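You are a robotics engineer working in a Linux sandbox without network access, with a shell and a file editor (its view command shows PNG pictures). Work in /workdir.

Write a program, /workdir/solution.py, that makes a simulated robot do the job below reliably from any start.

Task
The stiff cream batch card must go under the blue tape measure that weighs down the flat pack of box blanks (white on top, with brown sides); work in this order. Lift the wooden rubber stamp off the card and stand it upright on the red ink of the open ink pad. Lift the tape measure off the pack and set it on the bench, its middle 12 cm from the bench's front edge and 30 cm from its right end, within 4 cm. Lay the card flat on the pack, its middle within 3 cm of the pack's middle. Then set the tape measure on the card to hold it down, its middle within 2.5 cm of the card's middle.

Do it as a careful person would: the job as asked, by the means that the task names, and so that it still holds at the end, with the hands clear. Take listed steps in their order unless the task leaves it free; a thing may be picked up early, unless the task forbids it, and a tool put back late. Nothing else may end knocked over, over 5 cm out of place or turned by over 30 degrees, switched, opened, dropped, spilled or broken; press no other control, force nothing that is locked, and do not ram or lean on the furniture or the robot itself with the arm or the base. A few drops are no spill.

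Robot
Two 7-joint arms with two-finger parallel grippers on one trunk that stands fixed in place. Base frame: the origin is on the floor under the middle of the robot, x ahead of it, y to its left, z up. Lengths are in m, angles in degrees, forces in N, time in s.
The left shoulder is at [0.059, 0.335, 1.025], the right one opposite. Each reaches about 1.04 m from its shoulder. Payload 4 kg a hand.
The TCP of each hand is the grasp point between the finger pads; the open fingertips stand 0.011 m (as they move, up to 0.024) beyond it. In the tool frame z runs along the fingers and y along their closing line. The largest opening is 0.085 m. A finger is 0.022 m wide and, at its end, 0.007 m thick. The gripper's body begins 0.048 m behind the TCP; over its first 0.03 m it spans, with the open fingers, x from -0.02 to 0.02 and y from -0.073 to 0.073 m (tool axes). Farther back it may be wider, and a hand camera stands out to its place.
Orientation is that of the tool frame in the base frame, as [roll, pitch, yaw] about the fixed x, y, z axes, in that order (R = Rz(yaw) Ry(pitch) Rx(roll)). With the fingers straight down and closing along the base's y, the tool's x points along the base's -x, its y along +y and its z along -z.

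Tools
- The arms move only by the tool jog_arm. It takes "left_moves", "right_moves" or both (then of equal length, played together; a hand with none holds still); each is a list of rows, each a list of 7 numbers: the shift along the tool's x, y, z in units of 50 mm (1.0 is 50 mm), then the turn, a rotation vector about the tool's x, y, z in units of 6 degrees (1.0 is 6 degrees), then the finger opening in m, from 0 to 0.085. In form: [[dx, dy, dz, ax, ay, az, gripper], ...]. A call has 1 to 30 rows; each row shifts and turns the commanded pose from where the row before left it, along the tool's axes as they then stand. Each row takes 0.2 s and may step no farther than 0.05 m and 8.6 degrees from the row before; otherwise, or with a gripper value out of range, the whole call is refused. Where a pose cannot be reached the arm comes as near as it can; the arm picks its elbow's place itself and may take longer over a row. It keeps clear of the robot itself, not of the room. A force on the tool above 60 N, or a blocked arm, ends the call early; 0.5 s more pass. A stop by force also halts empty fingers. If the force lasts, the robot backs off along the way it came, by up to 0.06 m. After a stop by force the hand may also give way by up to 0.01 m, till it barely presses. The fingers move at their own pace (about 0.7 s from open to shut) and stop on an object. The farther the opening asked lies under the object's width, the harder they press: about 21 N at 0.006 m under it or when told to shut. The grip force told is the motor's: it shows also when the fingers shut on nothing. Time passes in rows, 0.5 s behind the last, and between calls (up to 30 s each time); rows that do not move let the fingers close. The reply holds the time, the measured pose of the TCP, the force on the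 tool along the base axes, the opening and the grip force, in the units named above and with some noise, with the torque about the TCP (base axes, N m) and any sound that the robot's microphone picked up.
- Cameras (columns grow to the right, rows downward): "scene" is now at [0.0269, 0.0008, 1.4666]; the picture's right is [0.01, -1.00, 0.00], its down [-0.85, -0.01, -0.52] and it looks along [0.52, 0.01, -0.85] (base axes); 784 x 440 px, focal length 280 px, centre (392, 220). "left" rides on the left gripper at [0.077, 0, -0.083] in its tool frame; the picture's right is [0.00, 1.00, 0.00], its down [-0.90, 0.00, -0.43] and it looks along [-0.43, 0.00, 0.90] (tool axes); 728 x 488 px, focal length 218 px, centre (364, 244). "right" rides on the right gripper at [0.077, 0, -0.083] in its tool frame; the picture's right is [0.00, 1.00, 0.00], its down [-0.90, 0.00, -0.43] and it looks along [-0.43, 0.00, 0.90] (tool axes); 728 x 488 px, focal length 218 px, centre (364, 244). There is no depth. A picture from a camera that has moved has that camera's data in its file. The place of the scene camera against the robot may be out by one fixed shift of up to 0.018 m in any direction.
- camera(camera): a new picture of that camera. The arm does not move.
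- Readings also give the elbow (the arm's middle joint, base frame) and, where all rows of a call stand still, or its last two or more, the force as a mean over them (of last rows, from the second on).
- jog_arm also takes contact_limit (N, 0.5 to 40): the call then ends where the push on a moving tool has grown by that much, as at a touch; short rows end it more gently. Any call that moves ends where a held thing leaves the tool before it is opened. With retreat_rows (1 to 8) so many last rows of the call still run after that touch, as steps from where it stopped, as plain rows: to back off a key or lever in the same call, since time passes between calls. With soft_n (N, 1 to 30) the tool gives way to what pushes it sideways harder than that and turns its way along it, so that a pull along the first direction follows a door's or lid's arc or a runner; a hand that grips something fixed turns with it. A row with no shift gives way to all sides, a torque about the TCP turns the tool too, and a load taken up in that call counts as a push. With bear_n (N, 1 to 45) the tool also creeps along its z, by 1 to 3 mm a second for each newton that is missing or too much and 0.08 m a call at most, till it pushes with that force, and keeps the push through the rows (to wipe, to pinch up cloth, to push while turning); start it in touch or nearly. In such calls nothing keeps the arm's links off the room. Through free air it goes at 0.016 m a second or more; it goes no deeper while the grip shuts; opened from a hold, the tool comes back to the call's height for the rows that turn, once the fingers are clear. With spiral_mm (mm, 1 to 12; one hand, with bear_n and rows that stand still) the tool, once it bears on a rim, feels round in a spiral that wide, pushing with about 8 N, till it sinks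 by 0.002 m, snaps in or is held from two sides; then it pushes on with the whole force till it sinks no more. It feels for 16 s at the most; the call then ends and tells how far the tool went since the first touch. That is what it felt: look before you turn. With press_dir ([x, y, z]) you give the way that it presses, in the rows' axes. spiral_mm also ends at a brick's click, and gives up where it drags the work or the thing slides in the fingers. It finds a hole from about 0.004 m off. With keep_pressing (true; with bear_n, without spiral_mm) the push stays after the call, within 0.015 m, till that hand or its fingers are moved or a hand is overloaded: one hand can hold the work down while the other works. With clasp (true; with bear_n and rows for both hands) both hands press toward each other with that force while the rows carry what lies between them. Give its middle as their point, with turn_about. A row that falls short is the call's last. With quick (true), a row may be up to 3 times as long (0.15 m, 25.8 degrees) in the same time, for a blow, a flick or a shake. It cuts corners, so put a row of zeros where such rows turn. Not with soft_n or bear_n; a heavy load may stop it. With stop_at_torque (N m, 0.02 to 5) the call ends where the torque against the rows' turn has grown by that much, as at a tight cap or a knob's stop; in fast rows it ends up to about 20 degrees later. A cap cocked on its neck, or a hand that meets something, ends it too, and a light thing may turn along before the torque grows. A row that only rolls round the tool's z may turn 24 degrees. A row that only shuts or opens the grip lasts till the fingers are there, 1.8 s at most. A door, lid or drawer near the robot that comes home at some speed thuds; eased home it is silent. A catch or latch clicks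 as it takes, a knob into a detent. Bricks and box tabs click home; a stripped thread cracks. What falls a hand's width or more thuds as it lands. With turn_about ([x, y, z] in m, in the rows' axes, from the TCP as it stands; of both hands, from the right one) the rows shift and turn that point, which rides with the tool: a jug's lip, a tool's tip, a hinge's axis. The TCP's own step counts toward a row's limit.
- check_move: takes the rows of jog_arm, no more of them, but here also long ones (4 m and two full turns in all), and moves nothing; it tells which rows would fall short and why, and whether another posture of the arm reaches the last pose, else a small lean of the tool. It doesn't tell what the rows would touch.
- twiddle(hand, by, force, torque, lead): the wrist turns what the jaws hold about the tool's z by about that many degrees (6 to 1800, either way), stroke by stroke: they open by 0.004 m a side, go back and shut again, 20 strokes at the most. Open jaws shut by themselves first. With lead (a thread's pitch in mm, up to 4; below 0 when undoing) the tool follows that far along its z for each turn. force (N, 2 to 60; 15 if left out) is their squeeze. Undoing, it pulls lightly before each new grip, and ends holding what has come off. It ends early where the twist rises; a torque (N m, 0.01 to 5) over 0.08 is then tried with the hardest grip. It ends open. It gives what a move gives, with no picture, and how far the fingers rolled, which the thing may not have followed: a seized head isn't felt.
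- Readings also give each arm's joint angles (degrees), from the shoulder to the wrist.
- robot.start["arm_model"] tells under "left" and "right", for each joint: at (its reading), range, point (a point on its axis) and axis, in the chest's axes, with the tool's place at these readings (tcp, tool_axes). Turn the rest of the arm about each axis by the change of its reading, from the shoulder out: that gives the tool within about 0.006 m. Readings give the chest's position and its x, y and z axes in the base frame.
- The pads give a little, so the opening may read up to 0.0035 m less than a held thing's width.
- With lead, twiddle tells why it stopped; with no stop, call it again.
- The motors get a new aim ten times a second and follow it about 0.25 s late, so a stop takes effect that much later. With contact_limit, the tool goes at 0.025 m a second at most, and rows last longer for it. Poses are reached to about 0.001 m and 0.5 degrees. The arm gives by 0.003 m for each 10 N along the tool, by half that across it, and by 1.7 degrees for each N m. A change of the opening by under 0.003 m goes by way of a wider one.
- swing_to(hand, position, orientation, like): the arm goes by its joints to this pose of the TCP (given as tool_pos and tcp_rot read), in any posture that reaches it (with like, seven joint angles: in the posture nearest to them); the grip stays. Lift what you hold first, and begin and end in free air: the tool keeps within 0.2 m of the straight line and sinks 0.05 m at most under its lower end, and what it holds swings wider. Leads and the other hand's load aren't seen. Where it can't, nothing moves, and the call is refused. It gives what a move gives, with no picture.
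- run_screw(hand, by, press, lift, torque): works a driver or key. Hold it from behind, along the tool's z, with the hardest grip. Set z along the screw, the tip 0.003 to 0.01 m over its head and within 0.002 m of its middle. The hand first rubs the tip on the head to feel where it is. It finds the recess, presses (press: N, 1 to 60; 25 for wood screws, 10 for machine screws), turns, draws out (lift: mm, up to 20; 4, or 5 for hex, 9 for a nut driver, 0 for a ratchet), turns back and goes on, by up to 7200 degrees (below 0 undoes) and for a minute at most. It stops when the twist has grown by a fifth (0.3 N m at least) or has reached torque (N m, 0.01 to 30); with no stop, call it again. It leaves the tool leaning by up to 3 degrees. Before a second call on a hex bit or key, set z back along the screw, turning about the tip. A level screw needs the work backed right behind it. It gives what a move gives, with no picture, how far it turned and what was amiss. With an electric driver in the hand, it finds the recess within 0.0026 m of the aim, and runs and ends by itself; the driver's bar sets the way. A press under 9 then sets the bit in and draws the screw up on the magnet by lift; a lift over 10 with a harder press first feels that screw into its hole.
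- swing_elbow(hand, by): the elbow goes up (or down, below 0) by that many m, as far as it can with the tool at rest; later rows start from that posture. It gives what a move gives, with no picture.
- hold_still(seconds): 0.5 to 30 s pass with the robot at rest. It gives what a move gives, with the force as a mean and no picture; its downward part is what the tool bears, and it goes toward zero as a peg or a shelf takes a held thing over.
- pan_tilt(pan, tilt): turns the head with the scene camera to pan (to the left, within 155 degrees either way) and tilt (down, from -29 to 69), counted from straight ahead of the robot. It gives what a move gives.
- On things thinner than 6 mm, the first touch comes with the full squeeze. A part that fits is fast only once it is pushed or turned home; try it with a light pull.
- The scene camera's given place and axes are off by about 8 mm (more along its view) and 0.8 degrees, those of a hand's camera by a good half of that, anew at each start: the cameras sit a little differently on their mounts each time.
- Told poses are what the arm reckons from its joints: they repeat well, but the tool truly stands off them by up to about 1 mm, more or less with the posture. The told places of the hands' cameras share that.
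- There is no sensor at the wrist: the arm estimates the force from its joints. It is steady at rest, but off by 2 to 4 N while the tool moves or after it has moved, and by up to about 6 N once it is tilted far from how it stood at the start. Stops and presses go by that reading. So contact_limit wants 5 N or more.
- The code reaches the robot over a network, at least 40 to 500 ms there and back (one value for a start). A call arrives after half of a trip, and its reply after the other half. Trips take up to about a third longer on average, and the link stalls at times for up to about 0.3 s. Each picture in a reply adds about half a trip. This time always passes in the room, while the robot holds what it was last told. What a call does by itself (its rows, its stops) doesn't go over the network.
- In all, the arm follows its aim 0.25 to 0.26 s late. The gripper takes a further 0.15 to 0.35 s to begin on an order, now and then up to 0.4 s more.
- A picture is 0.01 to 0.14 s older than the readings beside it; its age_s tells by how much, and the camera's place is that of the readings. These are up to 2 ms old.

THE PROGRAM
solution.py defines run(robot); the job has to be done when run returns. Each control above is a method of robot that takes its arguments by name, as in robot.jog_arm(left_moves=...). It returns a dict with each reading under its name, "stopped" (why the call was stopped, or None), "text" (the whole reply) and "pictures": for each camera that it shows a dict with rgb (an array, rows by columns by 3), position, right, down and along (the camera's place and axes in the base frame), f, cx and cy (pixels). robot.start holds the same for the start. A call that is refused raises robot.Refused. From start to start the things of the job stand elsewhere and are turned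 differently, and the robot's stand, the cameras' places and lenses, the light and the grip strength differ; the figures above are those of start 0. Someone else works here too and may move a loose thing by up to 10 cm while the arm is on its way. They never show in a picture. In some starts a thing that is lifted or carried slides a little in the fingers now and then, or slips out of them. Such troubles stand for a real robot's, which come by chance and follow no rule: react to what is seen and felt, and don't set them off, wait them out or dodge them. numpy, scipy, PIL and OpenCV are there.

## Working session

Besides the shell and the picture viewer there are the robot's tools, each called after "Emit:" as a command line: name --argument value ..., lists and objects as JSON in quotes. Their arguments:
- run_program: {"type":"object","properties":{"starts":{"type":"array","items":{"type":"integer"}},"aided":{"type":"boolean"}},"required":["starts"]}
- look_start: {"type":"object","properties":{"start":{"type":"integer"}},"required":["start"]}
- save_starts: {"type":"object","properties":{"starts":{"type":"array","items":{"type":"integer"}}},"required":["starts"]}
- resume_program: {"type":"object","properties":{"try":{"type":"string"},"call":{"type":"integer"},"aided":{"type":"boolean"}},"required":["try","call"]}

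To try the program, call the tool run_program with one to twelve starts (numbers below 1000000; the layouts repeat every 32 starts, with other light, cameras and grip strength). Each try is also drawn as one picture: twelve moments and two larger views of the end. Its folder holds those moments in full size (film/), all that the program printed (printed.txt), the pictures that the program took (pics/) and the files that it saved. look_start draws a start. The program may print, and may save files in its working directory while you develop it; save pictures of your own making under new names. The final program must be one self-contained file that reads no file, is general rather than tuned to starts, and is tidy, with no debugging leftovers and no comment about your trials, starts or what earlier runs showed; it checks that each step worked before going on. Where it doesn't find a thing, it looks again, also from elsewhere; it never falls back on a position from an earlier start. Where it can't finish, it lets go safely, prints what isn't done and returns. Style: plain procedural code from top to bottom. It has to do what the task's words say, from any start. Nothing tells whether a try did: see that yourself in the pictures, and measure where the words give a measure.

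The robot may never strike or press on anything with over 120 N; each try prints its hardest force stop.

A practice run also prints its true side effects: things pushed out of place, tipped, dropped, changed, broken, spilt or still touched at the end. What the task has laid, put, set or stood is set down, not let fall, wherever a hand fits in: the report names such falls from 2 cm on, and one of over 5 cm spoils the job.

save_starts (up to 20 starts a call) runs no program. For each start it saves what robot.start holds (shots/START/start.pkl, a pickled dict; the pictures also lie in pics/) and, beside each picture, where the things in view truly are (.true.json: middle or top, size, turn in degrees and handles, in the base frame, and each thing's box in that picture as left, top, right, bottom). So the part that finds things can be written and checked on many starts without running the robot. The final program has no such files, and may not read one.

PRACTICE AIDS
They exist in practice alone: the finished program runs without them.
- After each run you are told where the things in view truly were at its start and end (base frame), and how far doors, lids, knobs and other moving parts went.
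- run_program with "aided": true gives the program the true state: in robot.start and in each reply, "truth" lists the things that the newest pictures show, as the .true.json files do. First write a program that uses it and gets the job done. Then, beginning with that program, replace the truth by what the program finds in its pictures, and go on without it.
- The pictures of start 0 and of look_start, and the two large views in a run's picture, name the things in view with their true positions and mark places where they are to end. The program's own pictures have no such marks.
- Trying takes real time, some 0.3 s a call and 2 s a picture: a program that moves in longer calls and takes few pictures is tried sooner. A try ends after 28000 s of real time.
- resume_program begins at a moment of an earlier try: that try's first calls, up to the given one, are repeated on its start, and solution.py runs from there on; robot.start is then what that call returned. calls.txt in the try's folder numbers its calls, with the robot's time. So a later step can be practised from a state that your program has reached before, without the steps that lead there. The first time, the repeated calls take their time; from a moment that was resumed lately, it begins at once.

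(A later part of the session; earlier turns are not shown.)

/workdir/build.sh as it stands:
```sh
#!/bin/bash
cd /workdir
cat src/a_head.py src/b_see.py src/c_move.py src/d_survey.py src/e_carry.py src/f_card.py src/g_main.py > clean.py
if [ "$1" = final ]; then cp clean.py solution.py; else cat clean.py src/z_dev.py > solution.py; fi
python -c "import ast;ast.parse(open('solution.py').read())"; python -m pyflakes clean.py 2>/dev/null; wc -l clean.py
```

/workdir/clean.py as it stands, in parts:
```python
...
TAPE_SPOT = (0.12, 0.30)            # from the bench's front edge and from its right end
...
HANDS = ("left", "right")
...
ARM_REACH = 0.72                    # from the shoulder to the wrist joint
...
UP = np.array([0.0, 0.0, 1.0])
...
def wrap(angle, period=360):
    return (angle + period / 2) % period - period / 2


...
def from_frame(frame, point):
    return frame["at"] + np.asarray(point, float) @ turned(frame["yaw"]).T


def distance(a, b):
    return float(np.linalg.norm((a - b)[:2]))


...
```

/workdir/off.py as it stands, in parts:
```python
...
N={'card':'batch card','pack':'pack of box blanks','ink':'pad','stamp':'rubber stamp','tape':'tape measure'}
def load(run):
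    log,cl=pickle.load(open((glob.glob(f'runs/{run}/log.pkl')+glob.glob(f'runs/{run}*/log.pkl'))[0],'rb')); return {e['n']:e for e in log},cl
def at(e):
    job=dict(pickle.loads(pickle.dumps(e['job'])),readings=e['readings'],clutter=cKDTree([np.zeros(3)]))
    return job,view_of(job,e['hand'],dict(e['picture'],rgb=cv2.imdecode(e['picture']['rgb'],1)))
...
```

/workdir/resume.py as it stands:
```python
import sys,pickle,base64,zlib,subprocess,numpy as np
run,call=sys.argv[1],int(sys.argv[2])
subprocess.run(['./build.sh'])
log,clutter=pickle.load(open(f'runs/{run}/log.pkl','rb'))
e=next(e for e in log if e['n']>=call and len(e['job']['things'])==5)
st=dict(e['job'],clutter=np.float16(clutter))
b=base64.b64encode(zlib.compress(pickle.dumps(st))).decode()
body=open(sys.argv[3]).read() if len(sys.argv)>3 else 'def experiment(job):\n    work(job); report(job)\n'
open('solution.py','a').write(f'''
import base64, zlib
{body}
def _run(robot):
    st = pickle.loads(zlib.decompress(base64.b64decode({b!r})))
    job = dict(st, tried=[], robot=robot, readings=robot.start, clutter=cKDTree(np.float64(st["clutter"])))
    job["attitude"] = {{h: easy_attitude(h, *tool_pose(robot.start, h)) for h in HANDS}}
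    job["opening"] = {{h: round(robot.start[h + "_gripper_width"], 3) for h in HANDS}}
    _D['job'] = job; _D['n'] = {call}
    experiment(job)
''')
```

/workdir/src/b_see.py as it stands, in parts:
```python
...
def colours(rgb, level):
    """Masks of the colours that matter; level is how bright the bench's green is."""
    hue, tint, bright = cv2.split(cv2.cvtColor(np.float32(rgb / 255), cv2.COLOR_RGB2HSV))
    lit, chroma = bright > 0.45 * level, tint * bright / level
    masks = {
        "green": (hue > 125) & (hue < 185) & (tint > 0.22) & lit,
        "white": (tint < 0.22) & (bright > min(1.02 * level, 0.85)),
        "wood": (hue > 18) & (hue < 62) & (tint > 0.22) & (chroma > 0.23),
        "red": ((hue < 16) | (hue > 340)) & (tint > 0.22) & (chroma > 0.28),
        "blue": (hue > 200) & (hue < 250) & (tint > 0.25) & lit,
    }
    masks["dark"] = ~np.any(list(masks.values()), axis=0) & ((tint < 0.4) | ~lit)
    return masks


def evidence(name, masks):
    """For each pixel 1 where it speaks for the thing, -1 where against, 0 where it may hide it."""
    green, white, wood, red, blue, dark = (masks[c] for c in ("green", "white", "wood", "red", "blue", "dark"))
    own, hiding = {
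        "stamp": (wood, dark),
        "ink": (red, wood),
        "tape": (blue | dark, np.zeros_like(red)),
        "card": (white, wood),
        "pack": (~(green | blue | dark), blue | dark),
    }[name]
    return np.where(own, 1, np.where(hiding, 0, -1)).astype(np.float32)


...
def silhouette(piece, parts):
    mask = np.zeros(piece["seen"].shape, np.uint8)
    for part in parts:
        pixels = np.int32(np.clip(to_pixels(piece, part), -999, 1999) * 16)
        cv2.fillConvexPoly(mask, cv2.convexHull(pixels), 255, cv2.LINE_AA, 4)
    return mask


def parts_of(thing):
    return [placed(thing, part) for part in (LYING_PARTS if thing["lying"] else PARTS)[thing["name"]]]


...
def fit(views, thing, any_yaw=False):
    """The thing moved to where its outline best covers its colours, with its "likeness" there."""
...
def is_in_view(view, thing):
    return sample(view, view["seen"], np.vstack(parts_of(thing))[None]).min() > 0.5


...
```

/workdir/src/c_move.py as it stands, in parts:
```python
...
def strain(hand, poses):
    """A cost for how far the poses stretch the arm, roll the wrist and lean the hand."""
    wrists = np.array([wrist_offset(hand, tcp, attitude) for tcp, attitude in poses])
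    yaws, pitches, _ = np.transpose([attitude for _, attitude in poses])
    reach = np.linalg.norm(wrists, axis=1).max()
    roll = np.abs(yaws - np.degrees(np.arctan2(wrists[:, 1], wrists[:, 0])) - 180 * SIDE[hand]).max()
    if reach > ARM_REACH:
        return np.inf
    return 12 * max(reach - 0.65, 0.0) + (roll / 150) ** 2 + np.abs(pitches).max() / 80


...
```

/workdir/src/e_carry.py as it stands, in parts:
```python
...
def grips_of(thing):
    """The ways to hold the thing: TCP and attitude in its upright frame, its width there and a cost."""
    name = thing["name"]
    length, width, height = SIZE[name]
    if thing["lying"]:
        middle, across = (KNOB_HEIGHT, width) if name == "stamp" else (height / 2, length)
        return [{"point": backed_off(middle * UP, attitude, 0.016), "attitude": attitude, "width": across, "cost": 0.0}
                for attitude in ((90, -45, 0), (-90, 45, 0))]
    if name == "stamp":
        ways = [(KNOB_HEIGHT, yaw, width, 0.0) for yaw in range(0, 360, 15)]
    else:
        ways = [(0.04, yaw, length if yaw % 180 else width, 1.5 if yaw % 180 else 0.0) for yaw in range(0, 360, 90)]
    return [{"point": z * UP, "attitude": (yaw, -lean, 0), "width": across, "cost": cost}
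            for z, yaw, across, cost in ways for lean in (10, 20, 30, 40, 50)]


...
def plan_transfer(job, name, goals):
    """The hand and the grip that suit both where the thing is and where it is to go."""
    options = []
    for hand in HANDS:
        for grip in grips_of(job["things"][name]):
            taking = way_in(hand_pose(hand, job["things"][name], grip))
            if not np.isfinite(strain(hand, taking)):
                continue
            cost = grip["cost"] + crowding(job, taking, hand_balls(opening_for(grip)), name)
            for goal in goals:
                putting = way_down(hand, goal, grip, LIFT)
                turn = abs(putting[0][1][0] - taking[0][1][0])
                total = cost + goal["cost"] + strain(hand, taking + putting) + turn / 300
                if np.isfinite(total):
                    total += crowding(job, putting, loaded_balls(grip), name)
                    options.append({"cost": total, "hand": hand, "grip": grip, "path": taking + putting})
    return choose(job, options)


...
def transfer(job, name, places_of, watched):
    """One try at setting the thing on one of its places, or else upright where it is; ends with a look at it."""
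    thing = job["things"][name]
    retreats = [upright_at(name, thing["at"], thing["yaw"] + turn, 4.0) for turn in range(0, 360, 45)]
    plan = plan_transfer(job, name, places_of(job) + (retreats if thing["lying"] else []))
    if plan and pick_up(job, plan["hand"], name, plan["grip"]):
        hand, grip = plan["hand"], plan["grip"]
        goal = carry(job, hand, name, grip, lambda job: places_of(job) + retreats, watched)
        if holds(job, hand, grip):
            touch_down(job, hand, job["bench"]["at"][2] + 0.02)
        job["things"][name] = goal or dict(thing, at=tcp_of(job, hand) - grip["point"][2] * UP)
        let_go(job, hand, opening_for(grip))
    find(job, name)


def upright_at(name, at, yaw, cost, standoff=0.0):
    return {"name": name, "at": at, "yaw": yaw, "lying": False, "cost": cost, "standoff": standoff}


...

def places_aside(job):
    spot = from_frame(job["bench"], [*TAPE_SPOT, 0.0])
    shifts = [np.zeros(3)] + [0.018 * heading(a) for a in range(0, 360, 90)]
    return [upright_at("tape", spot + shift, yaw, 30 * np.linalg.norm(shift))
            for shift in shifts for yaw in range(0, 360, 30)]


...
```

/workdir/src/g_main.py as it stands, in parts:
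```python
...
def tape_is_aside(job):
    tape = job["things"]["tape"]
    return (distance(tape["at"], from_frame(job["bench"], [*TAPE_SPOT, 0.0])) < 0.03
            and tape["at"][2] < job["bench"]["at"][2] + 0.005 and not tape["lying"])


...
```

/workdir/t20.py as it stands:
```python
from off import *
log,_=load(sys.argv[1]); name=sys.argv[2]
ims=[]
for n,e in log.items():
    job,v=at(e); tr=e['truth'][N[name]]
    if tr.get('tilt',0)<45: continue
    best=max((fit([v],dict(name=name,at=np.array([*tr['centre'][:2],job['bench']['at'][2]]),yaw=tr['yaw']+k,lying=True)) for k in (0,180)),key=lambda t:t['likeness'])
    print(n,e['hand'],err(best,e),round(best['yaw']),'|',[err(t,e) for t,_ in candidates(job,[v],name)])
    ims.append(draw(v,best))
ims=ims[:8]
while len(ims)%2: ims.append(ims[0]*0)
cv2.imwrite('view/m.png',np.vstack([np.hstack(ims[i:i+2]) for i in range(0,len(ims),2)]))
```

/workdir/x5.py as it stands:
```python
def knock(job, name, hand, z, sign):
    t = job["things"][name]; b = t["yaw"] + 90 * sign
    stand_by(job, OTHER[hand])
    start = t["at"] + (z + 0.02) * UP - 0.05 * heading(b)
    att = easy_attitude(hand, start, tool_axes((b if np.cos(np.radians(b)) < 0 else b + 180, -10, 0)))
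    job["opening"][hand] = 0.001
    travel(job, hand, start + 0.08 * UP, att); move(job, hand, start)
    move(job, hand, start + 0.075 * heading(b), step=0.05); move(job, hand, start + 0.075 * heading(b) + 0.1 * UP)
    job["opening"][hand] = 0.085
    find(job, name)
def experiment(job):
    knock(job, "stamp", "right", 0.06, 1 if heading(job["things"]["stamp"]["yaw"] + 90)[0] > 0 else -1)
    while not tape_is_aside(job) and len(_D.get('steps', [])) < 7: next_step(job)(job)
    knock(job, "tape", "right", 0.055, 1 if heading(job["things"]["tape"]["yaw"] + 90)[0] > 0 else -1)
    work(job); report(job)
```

View /workdir/view/m.png

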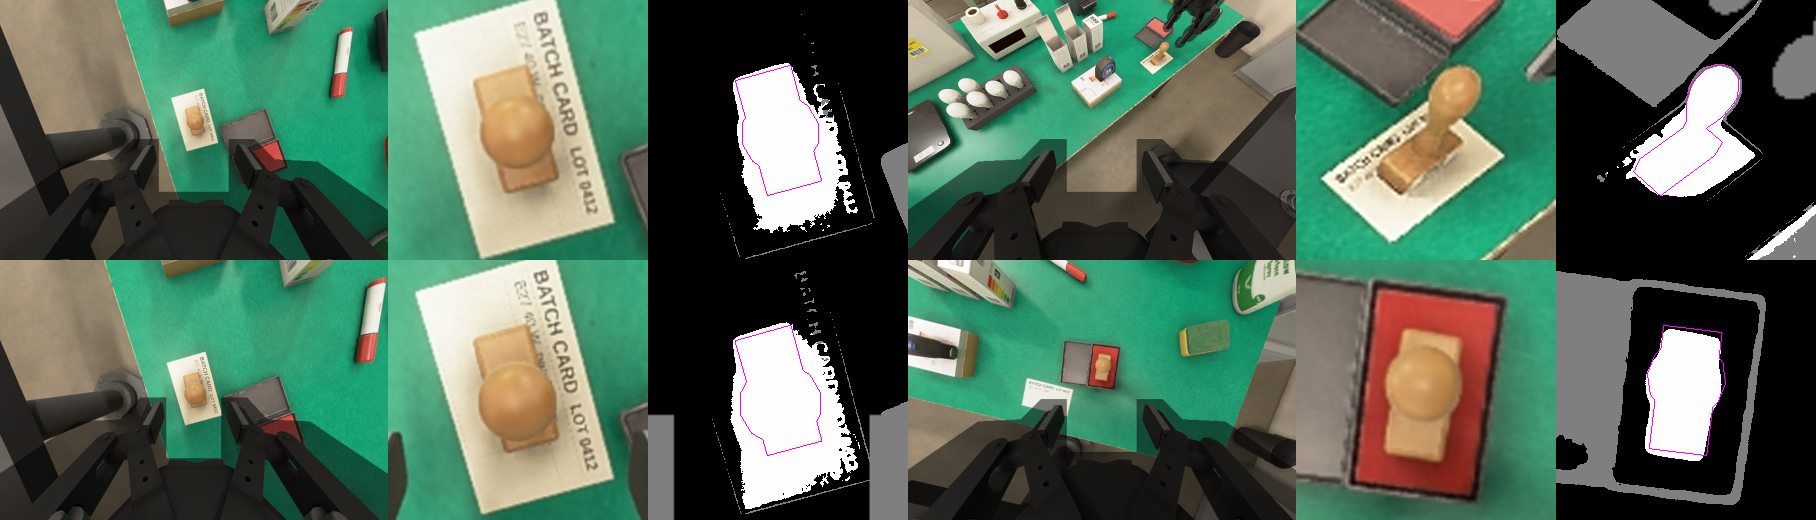

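```bash
cd /workdir && cat > t22.py <<'EOF'
from off import *
import os
seen=set(); rows=[]
for p in sorted(glob.glob('runs/01[4-9]*/log.pkl'),reverse=True):
    run=p.split('/')[1]; s=run.split('start')[1]
    if s in seen: continue
    seen.add(s); log,_=load(run)
    first=next(e for e in log.values() if len(e['job']['things'])==5); things=first['job']['things']
    for hand in HANDS:
        es=[e for e in log.values() if e['hand']==hand and e['n']<=first['n']][1:]
        C,S,G,W=[],[],[],[]
        for e in es:
            e['job']['mount']=first['job']['mount']; job,v=at(e)
            hsv=cv2.cvtColor(np.float32(cv2.GaussianBlur(v['rgb'],(0,0),0.7)/255),cv2.COLOR_RGB2HSV)
            st=silhouette(v,parts_of(things['stamp']))>200; ca=(silhouette(v,parts_of(things['card']))>200)&(v['seen']>0)
            ca=cv2.erode(np.uint8(ca&~st),np.ones((5,5)))>0; st=cv2.erode(np.uint8(st&(v['seen']>0)),np.ones((3,3)))>0
            if ca.sum()>20 and st.sum()>20:
                C.append(np.percentile(hsv[ca][:,1],[50,90])); S.append(np.percentile(hsv[st][:,1],[15,50])); G.append(np.median(v['rgb'][v['masks']['green']],0))
                m=(hsv[...,1]<0.3)&(hsv[...,2]>0.8*v['level'])&(hsv[...,2]<0.98)&(v['seen']>0); w=np.median(v['rgb'][m]/v['rgb'][m][:,1:2],0); W.append(w)
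        if C: rows.append((np.max(C,0)[0],f"{s:>3} {hand:5} card {np.max(C,0).round(2)} stamp {np.min(S,0).round(2)} green {np.median(G,0).round()} white {np.min(W,0)[[0,2]].round(2)} {np.max(W,0)[[0,2]].round(2)}"))
rows.sort(); print(len(rows)); print('\n'.join(r[1] for r in rows[:12]+rows[len(rows)//2-2:len(rows)//2+2]+rows[-14:]))
EOF
python t22.py
```

```text
64
 47 left  card [0.   0.04] stamp [0.27 0.38] green [ 63. 225. 169.] white [1.04 0.84] [1.05 0.85]
 57 left  card [0.   0.02] stamp [0.29 0.38] green [ 54. 224. 178.] white [0.97 0.89] [1.05 0.96]
 43 left  card [0.   0.08] stamp [0.31 0.43] green [ 64. 218. 158.] white [1.11 0.81] [1.13 0.84]
 60 right card [0.   0.08] stamp [0.34 0.42] green [ 62. 211. 160.] white [1.   0.84] [1.04 0.88]
 65 left  card [0.02 0.1 ] stamp [0.39 0.47] green [ 56. 203. 147.] white [1.07 0.81] [1.12 0.84]
 42 right card [0.03 0.07] stamp [0.31 0.39] green [ 50. 182. 146.] white [0.98 0.9 ] [1.05 1.  ]
 38 left  card [0.04 0.09] stamp [0.35 0.45] green [ 64. 214. 157.] white [1.12 0.82] [1.12 0.83]
 46 left  card [0.04 0.12] stamp [0.42 0.48] green [ 53. 197. 140.] white [1.07 0.81] [1.12 0.84]
 57 right card [0.04 0.12] stamp [0.24 0.36] green [ 50. 194. 156.] white [0.99 0.89] [1.04 0.96]
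  2 right card [0.04 0.1 ] stamp [0.33 0.41] green [ 52. 191. 149.] white [0.97 0.89] [1.04 0.96]
 43 right card [0.04 0.19] stamp [0.39 0.49] green [ 62. 206. 148.] white [1.03 0.82] [1.13 0.87]
 60 left  card [0.04 0.08] stamp [0.31 0.4 ] green [ 47. 184. 137.] white [0.98 0.85] [1.04 0.93]
  4 right card [0.07 0.13] stamp [0.34 0.43] green [ 49. 176. 135.] white [0.97 0.87] [1.04 0.95]
 53 right card [0.08 0.14] stamp [0.37 0.45] green [ 58. 197. 150.] white [0.99 0.87] [1.06 0.93]
 56 right card [0.08 0.15] stamp [0.39 0.47] green [ 55. 189. 138.] white [1.02 0.83] [1.11 0.9 ]
 63 left  card [0.08 0.11] stamp [0.41 0.46] green [ 43. 172. 136.] white [0.98 0.89] [1.06 0.95]
 38 right card [0.11 0.21] stamp [0.38 0.47] green [ 47. 158. 118.] white [1.05 0.84] [1.16 0.93]
 44 left  card [0.12 0.16] stamp [0.41 0.48] green [ 51. 178. 131.] white [1.07 0.83] [1.14 0.92]
 46 right card [0.12 0.19] stamp [0.41 0.46] green [ 48. 172. 127.] white [1.03 0.84] [1.1  0.91]
 61 left  card [0.12 0.18] stamp [0.44 0.5 ] green [ 48. 177. 129.] white [1.08 0.83] [1.11 0.86]
  5 right card [0.13 0.2 ] stamp [0.39 0.47] green [ 48. 168. 124.] white [1.07 0.84] [1.13 0.91]
 54 left  card [0.13 0.2 ] stamp [0.34 0.46] green [ 61. 203. 142.] white [1.04 0.86] [1.06 0.92]
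 61 right card [0.13 0.19] stamp [0.43 0.48] green [ 50. 169. 124.] white [1.02 0.83] [1.1  0.91]
 64 left  card [0.13 0.19] stamp [0.47 0.52] green [ 44. 161. 117.] white [1.11 0.81] [1.12 0.82]
 49 left  card [0.13 0.18] stamp [0.37 0.48] green [ 55. 189. 133.] white [1.04 0.86] [1.06 0.93]
 58 right card [0.13 0.22] stamp [0.4  0.46] green [ 49. 164. 123.] white [1.03 0.84] [1.1  0.91]
 16 left  card [0.14 0.18] stamp [0.45 0.5 ] green [ 46. 170. 124.] white [1.08 0.83] [1.13 0.87]
 66 left  card [0.14 0.2 ] stamp [0.39 0.48] green [ 55. 181. 136.] white [1.1  0.84] [1.18 0.89]
 59 right card [0.14 0.21] stamp [0.43 0.5 ] green [ 50. 172. 125.] white [1.03 0.82] [1.11 0.9 ]
 64 right card [0.16 0.24] stamp [0.42 0.49] green [ 48. 166. 122.] white [1.07 0.83] [1.12 0.86]
```

```bash
cd /workdir && cp clean.py clean_old.py && python - <<'EOF'
def sub(path, old, new):
    s = open(path).read()
    assert s.count(old) == 1, (path, old, s.count(old))
    open(path, 'w').write(s.replace(old, new))
sub('src/b_see.py', '''        "wood": (hue > 18)''', '''        "tan": (hue > 18)''')
sub('src/b_see.py', '''((tint < 0.4) | ~lit)
    return masks
''', '''((tint < 0.4) | ~lit)
    deepest_tan = np.percentile(tint[masks["tan"]], 85) if masks["tan"].any() else 0.0
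    masks["wood"] = masks["tan"] & (tint > min(0.58 * deepest_tan, 0.32))       # not shaded paper in warm light
    return masks
''')
sub('src/b_see.py', '''    green, white, wood, red, blue, dark = (masks[c] for c in ("green", "white", "wood", "red", "blue", "dark"))
    own, hiding = {
        "stamp": (wood, dark),
        "ink": (red, wood),
        "tape": (blue | dark, np.zeros_like(red)),
        "card": (white, wood),
        "pack": (~(green | blue | dark), blue | dark),
    }[name]
''', '''    tape = masks["blue"] | masks["dark"]
    own, hiding = {
        "stamp": (masks["wood"], masks["dark"]),
        "ink": (masks["red"], masks["tan"]),
        "tape": (tape, np.zeros_like(tape)),
        "card": (masks["white"], masks["tan"]),
        "pack": (~(masks["green"] | tape), tape),
    }[name]
''')
EOF
./build.sh; cat > t23.py <<'EOF'
from off import *
import clean_old as old
seen=set(); R=[]
for p in sorted(glob.glob('runs/01[5-9]*/log.pkl'),reverse=True):
    run=p.split('/')[1]; s=run.split('start')[1]
    if s in seen: continue
    seen.add(s); log,_=load(run); k=0
    for n,e in log.items():
        tr=e['truth'].get(N['stamp'])
        if len(e['job']['things'])<5 or not tr or e['readings'][e['hand']+'_gripper_width']<0.06 or n>70: continue
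        job,v=at(e); t=job['things']['stamp']
        if distance(t['at'],np.array(tr['centre']))>0.01 or not is_in_view(v,t): continue
        a,b=old.fit([v],t),fit([v],t); E=lambda t:(1000*distance(t['at'],np.array(tr['centre'])),abs(wrap(t['yaw']-tr['yaw'],180)))
        R.append((int(s),n,distance(v['eye'],t['at'])<0.2,a['likeness'],b['likeness'],*E(a),*E(b)))
R=np.array(R)
for near in (1,0):
    r=R[R[:,2]==near]; print(near,len(r)); print(np.percentile(r[:,3:],[0,5,50,95,100],axis=0).round(2))
print(R[np.argsort(R[:,4]-R[:,3])[:6]].round(2))
EOF
python t23.py; python t20.py 023_start63 stamp | head -4
```

```text
1430 clean.py
1 91
[[0.35 0.65 0.36 0.   0.36 0.  ]
 [0.61 0.84 0.71 0.   0.69 0.  ]
 [0.96 0.96 2.06 0.46 2.02 0.46]
 [1.   0.99 3.75 2.32 3.62 2.3 ]
 [1.   1.   5.18 5.08 5.72 4.16]]
0 50
[[ 0.64  0.32  0.41  0.03  0.16  0.  ]
 [ 0.68  0.46  1.02  0.04  0.93  0.04]
 [ 0.89  0.84  3.42  1.16  3.45  1.3 ]
 [ 0.96  0.94  7.28 35.46  8.15  5.43]
 [ 0.99  0.95  8.54 40.2   8.54  7.2 ]]
[[46.   68.    0.    0.86  0.45  3.15  0.19  1.69  1.12]
 [46.   46.    0.    0.86  0.46  3.65  0.19  2.41  0.19]
 [46.   65.    0.    0.85  0.46  2.91  0.19  3.3   7.2 ]
 [56.   50.    0.    0.64  0.32  3.28  0.03  4.01  5.05]
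 [49.   70.    0.    0.66  0.43  2.59  2.32  1.91  4.17]
 [57.   47.    0.    0.7   0.48  3.75  0.48  8.02  0.48]]
25 right stamp 0.69L [0 1] 1 91 | ['stamp 0.69L [0 1] 1']
27 right stamp 0.62L [0 0] 1 91 | ['stamp 0.63L [0 0] 1']
29 right stamp 0.68L [0 2] 0 90 | ['stamp 0.68L [0 2] 0']
33 left stamp 0.49L [ 2 -1] 1 91 | []
```

```bash
cd /workdir && sed -i 's/"stamp": (masks\["wood"\], masks\["dark"\]),/"stamp": (masks["wood"], masks["dark"] | masks["tan"]),/' src/b_see.py && ./build.sh && python t23.py; python t20.py 023_start63 stamp | head -4
```

```text
1430 clean.py
1 91
[[0.35 0.81 0.36 0.   0.36 0.  ]
 [0.61 0.9  0.71 0.   0.73 0.  ]
 [0.96 0.99 2.06 0.46 2.02 0.46]
 [1.   1.   3.75 2.32 3.69 1.74]
 [1.   1.   5.18 5.08 5.18 4.16]]
0 50
[[ 0.64  0.58  0.41  0.03  0.28  0.  ]
 [ 0.68  0.71  1.02  0.04  0.8   0.03]
 [ 0.89  0.91  3.42  1.16  3.39  1.21]
 [ 0.96  1.    7.28 35.46  7.8   3.59]
 [ 0.99  1.    8.54 40.2   8.54  5.26]]
[[56.   50.    0.    0.64  0.58  3.28  0.03  3.51  0.03]
 [49.   70.    0.    0.66  0.62  2.59  2.32  2.51  2.32]
 [57.   47.    0.    0.7   0.66  3.75  0.48  5.55  1.4 ]
 [46.   65.    0.    0.85  0.82  2.91  0.19  3.25  0.19]
 [46.   68.    0.    0.86  0.83  3.15  0.19  2.9   0.19]
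 [46.   46.    0.    0.86  0.82  3.65  0.19  3.43  0.19]]
25 right stamp 0.75L [0 1] 1 91 | ['stamp 0.76L [0 1] 1']
27 right stamp 0.71L [0 0] 1 91 | ['stamp 0.71L [0 0] 1']
29 right stamp 0.74L [1 2] 0 90 | ['stamp 0.74L [0 2] 0']
33 left stamp 0.56L [ 2 -1] 0 90 | ['stamp 0.55L [ 2 -1] 0']
```

```bash
cd /workdir && python resume.py 019_start63 19 x5.py
```

```text
1430 clean.py
```

Emit:
resume_program --try "019_start63" --call 19 --aided true

```text
start 63: the program crashed; ended at 101 s after 45 calls; force stops 0; side effects: stamp tipped; picture: runs/024_start63/film.png
truly, at the start (base frame, m): rubber stamp middle [0.64, -0.03, 0.82], turned -90.0 degrees; pad top [0.822, -0.17, 0.794], turned 21.0 degrees; tape measure middle [0.7, 0.21, 0.853], turned -90.0 degrees; batch card middle [0.64, -0.03, 0.78], turned -90.0 degrees; pack of box blanks middle [0.7, 0.25, 0.8], turned 0.0 degrees
truly, at the end (base frame, m): rubber stamp middle [0.689, -0.03, 0.796], turned -90.0 degrees; pad top [0.822, -0.17, 0.794], turned 21.0 degrees; tape measure middle [0.7, 0.21, 0.853], turned -90.0 degrees; checking bench top top [0.69, 0.3, 0.78], turned -90.0 degrees; batch card middle [0.64, -0.03, 0.78], turned -90.0 degrees; pack of box blanks middle [0.7, 0.25, 0.8], turned 0.0 degrees; ink pad middle [0.809, -0.136, 0.788], turned 21.0 degrees; sample box flap middle [0.867, 0.13, 0.876], turned to -0.0 degrees (shut 0.0, open 150.0); sample box middle [0.87, 0.13, 0.828], turned -90.0 degrees; marker pen middle [0.968, 0.0, 0.789], turned -107.0 degrees; empty bulb box middle [0.87, 0.21, 0.828], turned -90.0 degrees; empty bulb box flap middle [0.913, 0.21, 0.901], turned to 125.0 degrees (shut 0.0, open 150.0); sponge middle [0.88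, -0.38, 0.796]
truly, parts that move: sample box flap turns from 0 (shut) to 150 (open) degrees: -0 at the start, -0 to -0 on the way, -0 at the end; empty bulb box flap turns from 0 (shut) to 150 (open) degrees: 125 at the start, 125 to 125 on the way, 125 at the end; empty bulb box flap turns from 0 (shut) to 150 (open) degrees: 125 at the start, 125 to 125 on the way, 125 at the end; empty bulb box flap turns from 0 (shut) to 150 (open) degrees: 125 at the start, 125 to 125 on the way, 125 at the end; print button slides from 0 (shut) to 4 (open) mm: -0 at the start, -0 to -0 on the way, -0 at the end
14 steps [64 101s] END cpu 2
Traceback (most recent call last):
  File "solution.py", line 1502, in run
    _run(_Robot(robot))
    ~~~~^^^^^^^^^^^^^^^
  File "solution.py", line 1532, in _run
    experiment(job)
    ~~~~~~~~~~^^^^^
  File "solution.py", line 1524, in experiment
    work(job); report(job)
    ~~~~^^^^^
  File "solution.py", line 1391, in work
    raise GiveUp("could not " + step.__name__.replace("_", " "))
<run_path>.GiveUp: could not stand stamp on ink
```

```bash
cd /workdir && cat runs/024_start63/trace.txt | cut -c1-170 | head -100
```

```text
[25 59s]    truth rubber [ 0.689 -0.03   0.796] yaw -90.0 d [ 49   0 -24] tilt 90
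[25 59s]    sight stamp right [ 0.689 -0.029  0.781] 91 LYING L=0.76 err [0 1] 1
[27 62s]    sight stamp 2 [ 0.689 -0.03   0.781] 91 LYING L=0.71 err [0 0] 1
[27 62s] STEP stand_stamp_on_ink
[27 62s]    choose NONE 0
[29 66s]    sight stamp right [ 0.689 -0.03   0.781] 92 LYING L=0.83 err [0 0] 2
[29 66s] STEP stand_stamp_on_ink
[29 66s]    choose NONE 0
[31 67s]    sight stamp right [ 0.689 -0.03   0.781] 92 LYING L=0.83 err [0 0] 2
[31 67s] STEP stand_stamp_on_ink
[31 67s]    choose NONE 0
[33 68s]    sight stamp right [ 0.689 -0.029  0.781] 92 LYING L=0.82 err [0 1] 2
[33 68s] STEP stand_stamp_on_ink
[33 68s]    choose NONE 0
[35 69s]    sight stamp right [ 0.689 -0.03   0.781] 92 LYING L=0.82 err [0 0] 2
[35 69s] STEP stand_stamp_on_ink
[35 69s]    choose NONE 0
[37 70s]    sight stamp right [ 0.689 -0.03   0.781] 91 LYING L=0.83 err [0 0] 1
[37 70s] STEP stand_stamp_on_ink
[37 70s]    choose NONE 0
[39 71s]    sight stamp right [ 0.689 -0.03   0.781] 92 LYING L=0.83 err [0 0] 2
[39 71s] STEP stand_stamp_on_ink
[39 71s]    choose NONE 0
[41 72s]    sight stamp right [ 0.689 -0.03   0.781] 92 LYING L=0.82 err [0 0] 2
[42 72s]    text ['right hand out of reach, approached as far as the arm can: row 10 (row 10: joint 4 at its end (1 is at the shoulder); short by 0.005 m and 0.0 degrees)
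[43 75s]    text ['right hand out of reach, approached as far as the arm can: row 1 (row 1: joint 4 at its end (1 is at the shoulder); short by 0.022 m and 0.0 degrees)']
[43 76s] TRAVEL SHORT right [0.648 0.21  0.976] [-181.  -10.    0.] at [0.601 0.162 0.975] [-181.  -11.   -0.] [ 45.  69.   7.   2.   0. 102. -44.]
[44 76s]    text ['right hand out of reach, approached as far as the arm can: row 1 (row 1: joint 4 at its end (1 is at the shoulder); short by 0.018 m and 0.0 degrees)']
[45 78s]    text ['right hand out of reach, approached as far as the arm can: row 1 (row 1: joint 4 at its end (1 is at the shoulder); short by 0.045 m and 0.0 degrees)']
[46 79s]    text ['right hand out of reach, approached as far as the arm can: row 1 (row 1: joint 4 at its end (1 is at the shoulder); short by 0.024 m and 0.0 degrees)']
[49 89s]    sight pack left [0.699 0.249 0.781] 91 L=0.99 err [-1 -1] 1
[49 89s]    sight tape left [0.699 0.209 0.821] 90 L=0.89 err [-1 -1] 0
[49 89s] STEP stand_stamp_on_ink
[49 89s]    choose NONE 0
[52 95s]    sight stamp right [ 0.689 -0.03   0.781] 92 LYING L=0.83 err [0 0] 2
[52 95s] STEP stand_stamp_on_ink
[52 95s]    choose NONE 0
[54 96s]    sight stamp right [ 0.689 -0.03   0.781] 92 LYING L=0.82 err [0 0] 2
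[54 96s] STEP stand_stamp_on_ink
[54 96s]    choose NONE 0
[56 97s]    sight stamp right [ 0.689 -0.03   0.781] 91 LYING L=0.83 err [0 0] 1
[56 97s] STEP stand_stamp_on_ink
[56 97s]    choose NONE 0
[58 98s]    sight stamp right [ 0.689 -0.03   0.781] 91 LYING L=0.82 err [0 0] 1
[58 98s] STEP stand_stamp_on_ink
[58 98s]    choose NONE 0
[60 99s]    sight stamp right [ 0.689 -0.03   0.781] 91 LYING L=0.83 err [0 0] 1
[60 99s] STEP stand_stamp_on_ink
[60 99s]    choose NONE 0
[62 100s]    sight stamp right [ 0.689 -0.03   0.781] 92 LYING L=0.82 err [0 0] 2
[62 100s] STEP stand_stamp_on_ink
[62 100s]    choose NONE 0
[64 101s]    sight stamp right [ 0.689 -0.03   0.781] 92 LYING L=0.82 err [0 0] 2
[64 101s] END cpu 2
```

```bash
cd /workdir && python - <<'EOF'
def sub(path, old, new):
    s = open(path).read()
    assert s.count(old) == 1, (path, old, s.count(old))
    open(path, 'w').write(s.replace(old, new))
sub('src/e_carry.py', '''                for attitude in ((90, -45, 0), (-90, 45, 0))]''', '''                for lean in (45, 58, 70, 100, 115) for attitude in ((90, -lean, 0), (-90, lean, 0))]''')
sub('src/c_move.py', '''    yaws, pitches, _ = np.transpose''', '''    yaws, pitches, rolls = np.transpose''')
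sub('src/c_move.py', '''    if reach > ARM_REACH:
''', '''    if reach > ARM_REACH or np.abs(rolls).max() > 90:
''')
sub('src/e_carry.py', '''    """One try at setting the thing on one of its places, or else upright where it is; ends with a look at it."""
    thing = job["things"][name]
    retreats = [upright_at(name, thing["at"], thing["yaw"] + turn, 4.0) for turn in range(0, 360, 45)]
''', '''    """One try at setting the thing on one of its places; ends with a look at it.

    Failing that, it is stood where it is or, if it has fallen over, laid where it can be taken better.
    """
    thing = job["things"][name]
    retreats = [upright_at(name, thing["at"], thing["yaw"] + turn, 3.0) for turn in range(0, 360, 45)]
    if thing["lying"]:
        retreats += [dict(upright_at(name, tape_spot(job), yaw, 2.0), lying=True) for yaw in (210, 270, 330)]
''')
sub('src/e_carry.py', '''def places_aside(job):
    spot = from_frame(job["bench"], [*TAPE_SPOT, 0.0])
''', '''def tape_spot(job):
    return from_frame(job["bench"], [*TAPE_SPOT, 0.0])


def places_aside(job):
''')
sub('src/e_carry.py', '''upright_at("tape", spot + shift''', '''upright_at("tape", tape_spot(job) + shift''')
sub('src/g_main.py', '''    return (distance(tape["at"], from_frame(job["bench"], [*TAPE_SPOT, 0.0])) < 0.03
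            and tape["at"][2] < job["bench"]["at"][2] + 0.005 and not tape["lying"])
''', '''    return np.linalg.norm(tape["at"] - tape_spot(job)) < 0.03 and not tape["lying"]
''')
sub('src/e_carry.py', '''options.append({"cost": total, "hand": hand, "grip": grip, "path": taking + putting})''', '''options.append({"cost": total, "hand": hand, "grip": grip, "path": taking + putting, "goal": goal})''')
EOF
./build.sh
cat > t24.py <<'EOF'
from off import *
res={}
def choose_(job, options):
    o=min(options,key=lambda o:o['cost'],default=None); res['o']=o
clean.choose=choose_; clean.find=lambda *a:None
for run,n0 in (('019_start63',104),('019_start65',104)):
    log,cl=load(run)
    n=min(log, key=lambda n: abs(n-n0)); job,v=at(log[n]); job['clutter']=cKDTree(cl); T=dict(job['things'])
    for name,places,spots in (('stamp',places_on_ink,[(0.14,0.52)]),('tape',places_aside,[(0.12,0.3),(0.15,0.6),(0.08,0.65)])):
      for uv in spots:
        job['things']=dict(T); out=[]
        if name=='stamp': job['things']['tape']=dict(T['tape'],at=T['pack']['at']+0.04*UP)
        for yaw in range(0,360,45):
            job['things'][name]=dict(name=name,at=from_frame(job['bench'],[*uv,0]),yaw=yaw,lying=True)
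            transfer(job,name,places,()); o=res['o']
            out.append('--' if not o else f"{o['cost']:.1f}{o['hand'][0]}{abs(o['grip']['attitude'][1])}{'L' if o['goal']['lying'] else 'R' if o['goal']['cost']>2 else ''}")
        print(run,name,uv,out)
EOF
python t24.py
```

```text
1437 clean.py
019_start63 stamp (0.14, 0.52) ['5.7r70L', '6.2r100L', '6.1r100L', '5.9r100L', '5.4l58R', '5.2r45R', '4.9r70L', '5.1r70L']
019_start63 tape (0.12, 0.3) ['2.1r58', '5.9r100L', '5.8r100L', '5.7r100L', '2.4r70', '1.8r45', '2.0r45', '2.0r45']
019_start63 tape (0.15, 0.6) ['2.0r45', '--', '6.5r100L', '6.2r100L', '2.8l70', '3.1l45', '2.0r45', '2.0r45']
019_start63 tape (0.08, 0.65) ['1.9r45', '--', '6.2r100L', '2.7l70', '2.6l70', '3.2l58', '2.0r45', '2.0r45']
019_start65 stamp (0.14, 0.52) ['3.3r58', '3.6r70', '5.7r100L', '3.8l70', '3.3l58', '3.3r58', '3.9l58', '3.4l58']
019_start65 tape (0.12, 0.3) ['2.0r45', '2.0r70', '2.2r70', '2.0r70', '1.9r58', '1.8r45', '1.7r45', '1.8r45']
019_start65 tape (0.15, 0.6) ['1.7r45', '5.8r100L', '5.8r100L', '2.6l70', '2.3l45', '2.4r45', '1.8r45', '1.7r45']
019_start65 tape (0.08, 0.65) ['1.6r45', '2.2l70', '2.6l70', '2.1l70', '2.5l70', '2.6r70', '1.8r45', '1.7r45']
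```

```bash
cd /workdir && python - <<'EOF'
def sub(path, old, new):
    s = open(path).read()
    assert s.count(old) == 1, (path, old, s.count(old))
    open(path, 'w').write(s.replace(old, new))
sub('src/e_carry.py', '''    retreats = [upright_at(name, thing["at"], thing["yaw"] + turn, 3.0) for turn in range(0, 360, 45)]
''', '''    retreats = [upright_at(name, thing["at"], thing["yaw"] + turn, 1.5 if thing["lying"] else 4.0)
                for turn in range(0, 360, 45)]
''')
sub('src/e_carry.py', "yaw, 2.0), lying=True)", "yaw, 2.5), lying=True)")
EOF
./build.sh; sed -i "s/\[(0.14,0.52)\]/[(0.14,0.52),(0.12,0.3)]/; s/o\['goal'\]\['cost'\]>2/o['goal']['cost']>1/" t24.py; python t24.py;  python resume.py 019_start63 19 x5.py
```

```text
1438 clean.py
019_start63 stamp (0.14, 0.52) ['4.3r70R', '6.7r100L', '6.6r100L', '6.4r100L', '3.9l58R', '3.7r45R', '3.6r45R', '3.7r45R']
019_start63 stamp (0.12, 0.3) ['3.5r58R', '6.2r100L', '6.3r100L', '6.1r100L', '4.0r70R', '3.4r45R', '3.5r45R', '3.6r45R']
019_start63 tape (0.12, 0.3) ['2.1r58', '6.4r100L', '6.3r100L', '6.2r100L', '2.4r70', '1.8r45', '2.0r45', '2.0r45']
019_start63 tape (0.15, 0.6) ['2.0r45', '--', '7.0r100L', '6.7r100L', '2.8l70', '3.1l45', '2.0r45', '2.0r45']
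019_start63 tape (0.08, 0.65) ['1.9r45', '--', '6.7r100L', '2.7l70', '2.6l70', '3.2l58', '2.0r45', '2.0r45']
019_start65 stamp (0.14, 0.52) ['3.3r58', '3.6r70', '6.2r100L', '3.8l70', '3.3l58', '3.3r58', '3.6r45R', '3.4l58']
019_start65 stamp (0.12, 0.3) ['3.1r58', '3.0r70', '3.4r70', '3.3r70', '3.0r58', '3.4r45R', '3.4r45R', '3.3r45R']
019_start65 tape (0.12, 0.3) ['2.0r45', '2.0r70', '2.2r70', '2.0r70', '1.9r58', '1.8r45', '1.7r45', '1.8r45']
019_start65 tape (0.15, 0.6) ['1.7r45', '6.3r100L', '6.3r100L', '2.6l70', '2.3l45', '2.4r45', '1.8r45', '1.7r45']
019_start65 tape (0.08, 0.65) ['1.6r45', '2.2l70', '2.6l70', '2.1l70', '2.5l70', '2.6r70', '1.8r45', '1.7r45']
1438 clean.py
```

Emit:
resume_program --try "019_start63" --call 19 --aided true

```text
start 63: the program ran to its end; ended at 548 s after 355 calls; force stops 0; side effects: none; picture: runs/025_start63/film.png
truly, at the start (base frame, m): rubber stamp middle [0.64, -0.03, 0.82], turned -90.0 degrees; pad top [0.822, -0.17, 0.794], turned 21.0 degrees; tape measure middle [0.7, 0.21, 0.853], turned -90.0 degrees; batch card middle [0.64, -0.03, 0.78], turned -90.0 degrees; pack of box blanks middle [0.7, 0.25, 0.8], turned 0.0 degrees
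truly, at the end (base frame, m): rubber stamp middle [0.824, -0.168, 0.833], turned 22.0 degrees; pad top [0.822, -0.17, 0.794], turned 21.0 degrees; tape measure middle [0.701, 0.239, 0.854], turned -123.0 degrees; checking bench top top [0.69, 0.3, 0.78], turned -90.0 degrees; batch card middle [0.697, 0.236, 0.82], turned -89.0 degrees; pack of box blanks middle [0.7, 0.25, 0.8], turned 0.0 degrees; ink pad middle [0.809, -0.136, 0.788], turned 21.0 degrees; sponge middle [0.88, -0.38, 0.796]; marker pen middle [0.968, 0.0, 0.789], turned -107.0 degrees; sample box flap middle [0.867, 0.13, 0.876], turned to -0.0 degrees (shut 0.0, open 150.0); sample box middle [0.87, 0.13, 0.828], turned -90.0 degrees; spray bottle middle [1.02, -0.45, 0.915], turned -160.0 degrees; empty bulb box flap middle [0.913, 0.21, 0.901], turned to 125.0 degrees (shut 0.0, open 150.0); reject tub middle [1.15, -0.25, 0.818], turned -90.0 degrees; empty bulb box middle [0.87, 0.21, 0.828], turned -90.0 degrees; rejected bulb middle [1.148, -0.22, 0.804], turned -90.0 degrees
truly, parts that move: sample box flap turns from 0 (shut) to 150 (open) degrees: -0 at the start, -0 to -0 on the way, -0 at the end; empty bulb box flap turns from 0 (shut) to 150 (open) degrees: 125 at the start, 125 to 125 on the way, 125 at the end; empty bulb box flap turns from 0 (shut) to 150 (open) degrees: 125 at the start, 125 to 125 on the way, 125 at the end; empty bulb box flap turns from 0 (shut) to 150 (open) degrees: 125 at the start, 125 to 125 on the way, 125 at the end; print button slides from 0 (shut) to 4 (open) mm: -0 at the start, -0 to -0 on the way, -0 at the end; voltage dial turns from 0 (shut) to 120 (open) degrees: 60 at the start, 60 to 60 on the way, 60 at the end
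Done.
13 steps [374 548s] END cpu 43
```

```bash
cd /workdir && cat runs/025_start63/trace.txt | cut -c1-170 | head -100
```

```text
[25 60s]    truth rubber [ 0.689 -0.03   0.796] yaw -90.0 d [ 49   0 -24] tilt 90
[25 60s]    sight stamp right [ 0.689 -0.029  0.781] 91 LYING L=0.75 err [0 1] 1
[27 63s]    sight stamp 2 [ 0.689 -0.03   0.781] 90 LYING L=0.70 err [0 0] 0
[27 63s] STEP stand_stamp_on_ink
[28 63s]    choose right 6.64 [-180.  -10.    0.] [-60. -10.   0.]  [ 0.709 -0.03   0.813]
[30 67s]    sight stamp right [ 0.689 -0.029  0.781] 90 LYING L=0.78 err [0 1] 0
[33 69s]    sight stamp 2 [ 0.69  -0.029  0.781] 90 LYING L=0.61 err [1 1] 0
[35 76s]    pick_up True 0.0315
[36 76s]    carry 4.27 rise 0.025 [-60. -10.   0.]
[38 77s]    SLIDE 0.02
[40 78s]    carry 4.19 rise 0.025 [-60. -10.   0.]
[59 90s]    sight ink right [ 0.823 -0.168  0.781] 21 L=1.00 err [1 2] -0
[63 92s]    sight ink 2 [ 0.824 -0.168  0.781] 21 L=0.92 err [2 2] 0
[65 99s]    touch [ 0.6615 -0.2344  0.8142] [0.5, -0.4, 3.0] 0.0315
[69 107s]    truth rubber [ 0.671 -0.251  0.796] yaw 30.0 d [  0   1 -44] tilt 89
[69 107s]    sight stamp right [ 0.673 -0.252  0.781] 211 LYING L=0.82 err [ 2 -1] 1
[69 107s] STEP stand_stamp_on_ink
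[70 107s]    choose right 3.48 [-239.  -45.    0.] [-284.   45.   -0.]  [ 0.655 -0.222  0.808]
[72 111s]    sight stamp right [ 0.674 -0.251  0.781] 210 LYING L=0.75 err [3 0] 0
[74 113s]    truth rubber [ 0.621 -0.283  0.796] yaw 27.0 d [-50 -32   0] tilt 89
[75 113s]    sight stamp 2 NONE
[79 123s]    pick_up False 0.0699
[81 127s]    sight stamp right [ 0.623 -0.283  0.781] 207 LYING L=0.82 err [2 0] 0
[83 130s]    sight stamp 2 [ 0.623 -0.284  0.781] 207 LYING L=0.77 err [ 2 -1] -0
[83 130s] STEP stand_stamp_on_ink
[84 130s]    choose right 3.52 [-243.  -45.    0.] [-288.   45.    0.]  [ 0.607 -0.253  0.808]
[86 136s]    sight stamp right [ 0.624 -0.282  0.781] 207 LYING L=0.75 err [3 1] 0
[89 138s]    sight stamp 2 [ 0.624 -0.282  0.781] 207 LYING L=0.71 err [3 1] -0
[91 144s]    pick_up True 0.0304
[92 144s]    carry 2.76 rise 0.025 [-288.   45.    0.]
[94 146s]    SLIDE 0.02
[96 147s]    carry 2.76 rise 0.025 [-288.   45.    0.]
[113 158s]    sight ink right NONE
[117 160s]    sight ink 2 [ 0.829 -0.17   0.781] 21 L=0.76 err [7 0] -0
[119 166s]    touch [ 0.6127 -0.3135  0.854 ] [2.7, -1.1, 0.3] 0.0304
[123 174s]    truth rubber [ 0.615 -0.299  0.819] yaw -18.0 d [ -1   1 -26] tilt 0
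[123 174s]    sight stamp right [ 0.616 -0.299  0.781] 523 L=1.00 err [1 0] 1
[123 174s] STEP stand_stamp_on_ink
[124 174s]    choose right 2.35 [-197.  -30.    0.] [-159.  -30.    0.]  [ 0.616 -0.299  0.843]
[126 176s]    sight stamp right [ 0.616 -0.298  0.781] 523 L=1.00 err [1 1] 1
[129 178s]    sight stamp 2 [ 0.617 -0.299  0.781] 523 L=0.89 err [2 0] 1
[131 184s]    pick_up True 0.0312
[132 184s]    carry 0.69 rise 0.025 [-159.  -30.    0.]
[136 187s]    SLIDE 0.015
[138 188s]    carry 0.64 rise 0.025 [-159.  -30.    0.]
[147 193s]    sight ink right [ 0.825 -0.169  0.781] 21 L=1.00 err [3 1] 0
[153 196s]    sight ink 2 [ 0.827 -0.17   0.781] 23 L=0.92 err [5 0] 2
[155 204s]    touch [ 0.8248 -0.1675  0.8569] [-0.6, -1.4, 0.9] 0.0312
[159 209s]    truth rubber [ 0.824 -0.168  0.833] yaw 22.0 d [  0   0 -40] tilt 0
[159 209s]    sight ink right [ 0.824 -0.169  0.781] 22 L=0.97 err [2 1] 1
[159 209s]    sight stamp right [ 0.825 -0.167  0.795] 202 L=0.98 err [1 1] 0
[159 209s] STEP set_tape_aside
[161 213s]    choose left 2.21 [ 89. -40.   0.] [120. -40.   0.]  [0.698 0.209 0.861]
[163 216s]    sight tape left [0.698 0.212 0.821] 90 L=0.90 err [-2  2] 0
[166 218s]    sight tape 2 [0.698 0.21  0.821] 89 L=0.83 err [-2  0] -1
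[168 223s]    pick_up True 0.0319
[169 223s]    carry 1.31 rise 0.025 [120. -40.   0.]
[198 247s]    touch [ 0.6716 -0.2527  0.8213] [-0.8, -1.8, -1.7] 0.0319
[204 259s]    truth tape m [ 0.673 -0.255  0.813] yaw -60.0 d [  0   0 -25] tilt 1
[204 259s]    sight tape right [ 0.674 -0.254  0.781] 120 L=0.81 err [1 1] -0
[210 268s]    truth tape m [ 0.715 -0.23   0.796] yaw -60.0 d [ 42  25 -17] tilt 90
[210 268s]    sight tape right [ 0.712 -0.229  0.781] 220 LYING L=0.70 err [-3  1] -80
[212 271s]    sight tape 2 [ 0.712 -0.23   0.781] 220 LYING L=0.68 err [-3  0] -80
[212 271s] STEP set_tape_aside
[213 271s]    choose right 1.86 [-230.  -45.    0.] [-270.   45.    0.]  [ 0.705 -0.222  0.808]
[215 277s]    sight tape right [ 0.713 -0.228  0.781] 219 LYING L=0.67 err [-2  2] -81
[218 279s]    sight tape 2 [ 0.713 -0.228  0.781] 219 LYING L=0.68 err [-2  2] -81
[220 285s]    pick_up True 0.0676
[221 285s]    carry 1.14 rise 0.025 [-270.   45.    0.]
[244 305s]    touch [ 0.6707 -0.264   0.829 ] [3.0, -2.8, -3.2] 0.0676
[248 313s]    truth tape m [ 0.674 -0.251  0.814] yaw 177.0 d [  2   0 -23] tilt 103
[248 313s]    sight tape right [ 0.672 -0.251  0.781] 182 L=0.84 err [-2  0] 5
[250 316s]    sight card right [ 0.641 -0.03   0.781] 90 L=1.00 err [1 0] 0
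[250 316s] STEP push_card_to_edge
[251 316s]    choose right 1.95 [-180.  -16.    0.] [-179.  -16.    0.] 0.05 [ 0.696 -0.029  0.804]
[254 319s]    sight card 2 [ 0.643 -0.031  0.781] 90 L=0.96 err [ 3 -1] 0
[257 322s]    sight card 2 [ 0.643 -0.031  0.781] 90 L=0.92 err [ 3 -1] 0
[259 327s]    touch [ 0.6965 -0.0287  0.8029] [-0.7, -1.8, 2.3] 0.0505
[265 338s]    truth batch  [ 0.562 -0.031  0.78 ] yaw -89.0 d [-78  -1   0] tilt 0
[265 338s]    sight card right [ 0.564 -0.03   0.781] 91 L=0.99 err [2 1] -0
[265 338s] STEP lift_card_onto_pack
[267 352s]    swing right True [-33.  70. -21. 120. -89.  70. -82.]
[271 356s]    sight card 2 [ 0.563 -0.032  0.781] 91 L=0.97 err [ 1 -1] 0
[274 359s]    sight card 2 [ 0.563 -0.032  0.781] 91 L=0.94 err [ 1 -1] -0
[275 362s]    pinch True 0.0004 [2.5, 0.0, 0.1]
[275 362s]    lay [0.661 0.142 0.858] [-21.   5.  76.] card [ 0.564 -0.03   0.781] 91 0.99 err [2 1] -0
[277 366s]    truth batch  [0.63  0.089 0.87 ] yaw -89.0 d [ 68 120  90] tilt 0
[277 366s]    sight pack left [0.699 0.251 0.781] 91 L=0.98 err [-1  1] 1
[277 366s]    lay [0.664 0.14  0.856] [-21.   5.  76.] card [0.63  0.089 0.87 ] 91 1.0 err [0 0] 0
[283 392s]    swing right True [-29.   6.  12. 107. -45.  67. 100.]
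[285 394s]    truth batch  [0.698 0.197 0.82 ] yaw -89.0 d [ 68 108 -50] tilt 0
[285 394s]    sight pack left [0.699 0.251 0.781] 91 L=0.98 err [-1  1] 1
[285 394s]    sight card left [0.698 0.196 0.821] 91 L=0.96 err [ 0 -1] 0
[287 399s]    sight pack 2 [0.699 0.251 0.781] 91 L=0.98 err [-1  1] 1
[287 399s]    sight card 2 [0.698 0.196 0.821] 91 L=0.96 err [ 0 -1] 0
[287 399s] STEP push_card_onto_pack
[288 399s]    choose left 2.42 [91.  0.  0.] [91.  0.  0.] 0.04 [0.7   0.109 0.834]
[291 405s]    sight card 2 [0.695 0.197 0.821] 93 L=0.73 err [-3  0] 2
[294 412s]    sight card 2 NONE
[300 426s]    truth batch  [0.697 0.236 0.82 ] yaw -89.0 d [-1 39  0] tilt 0
```

```bash
cd /workdir && ./build.sh
```

```text
1438 clean.py
```

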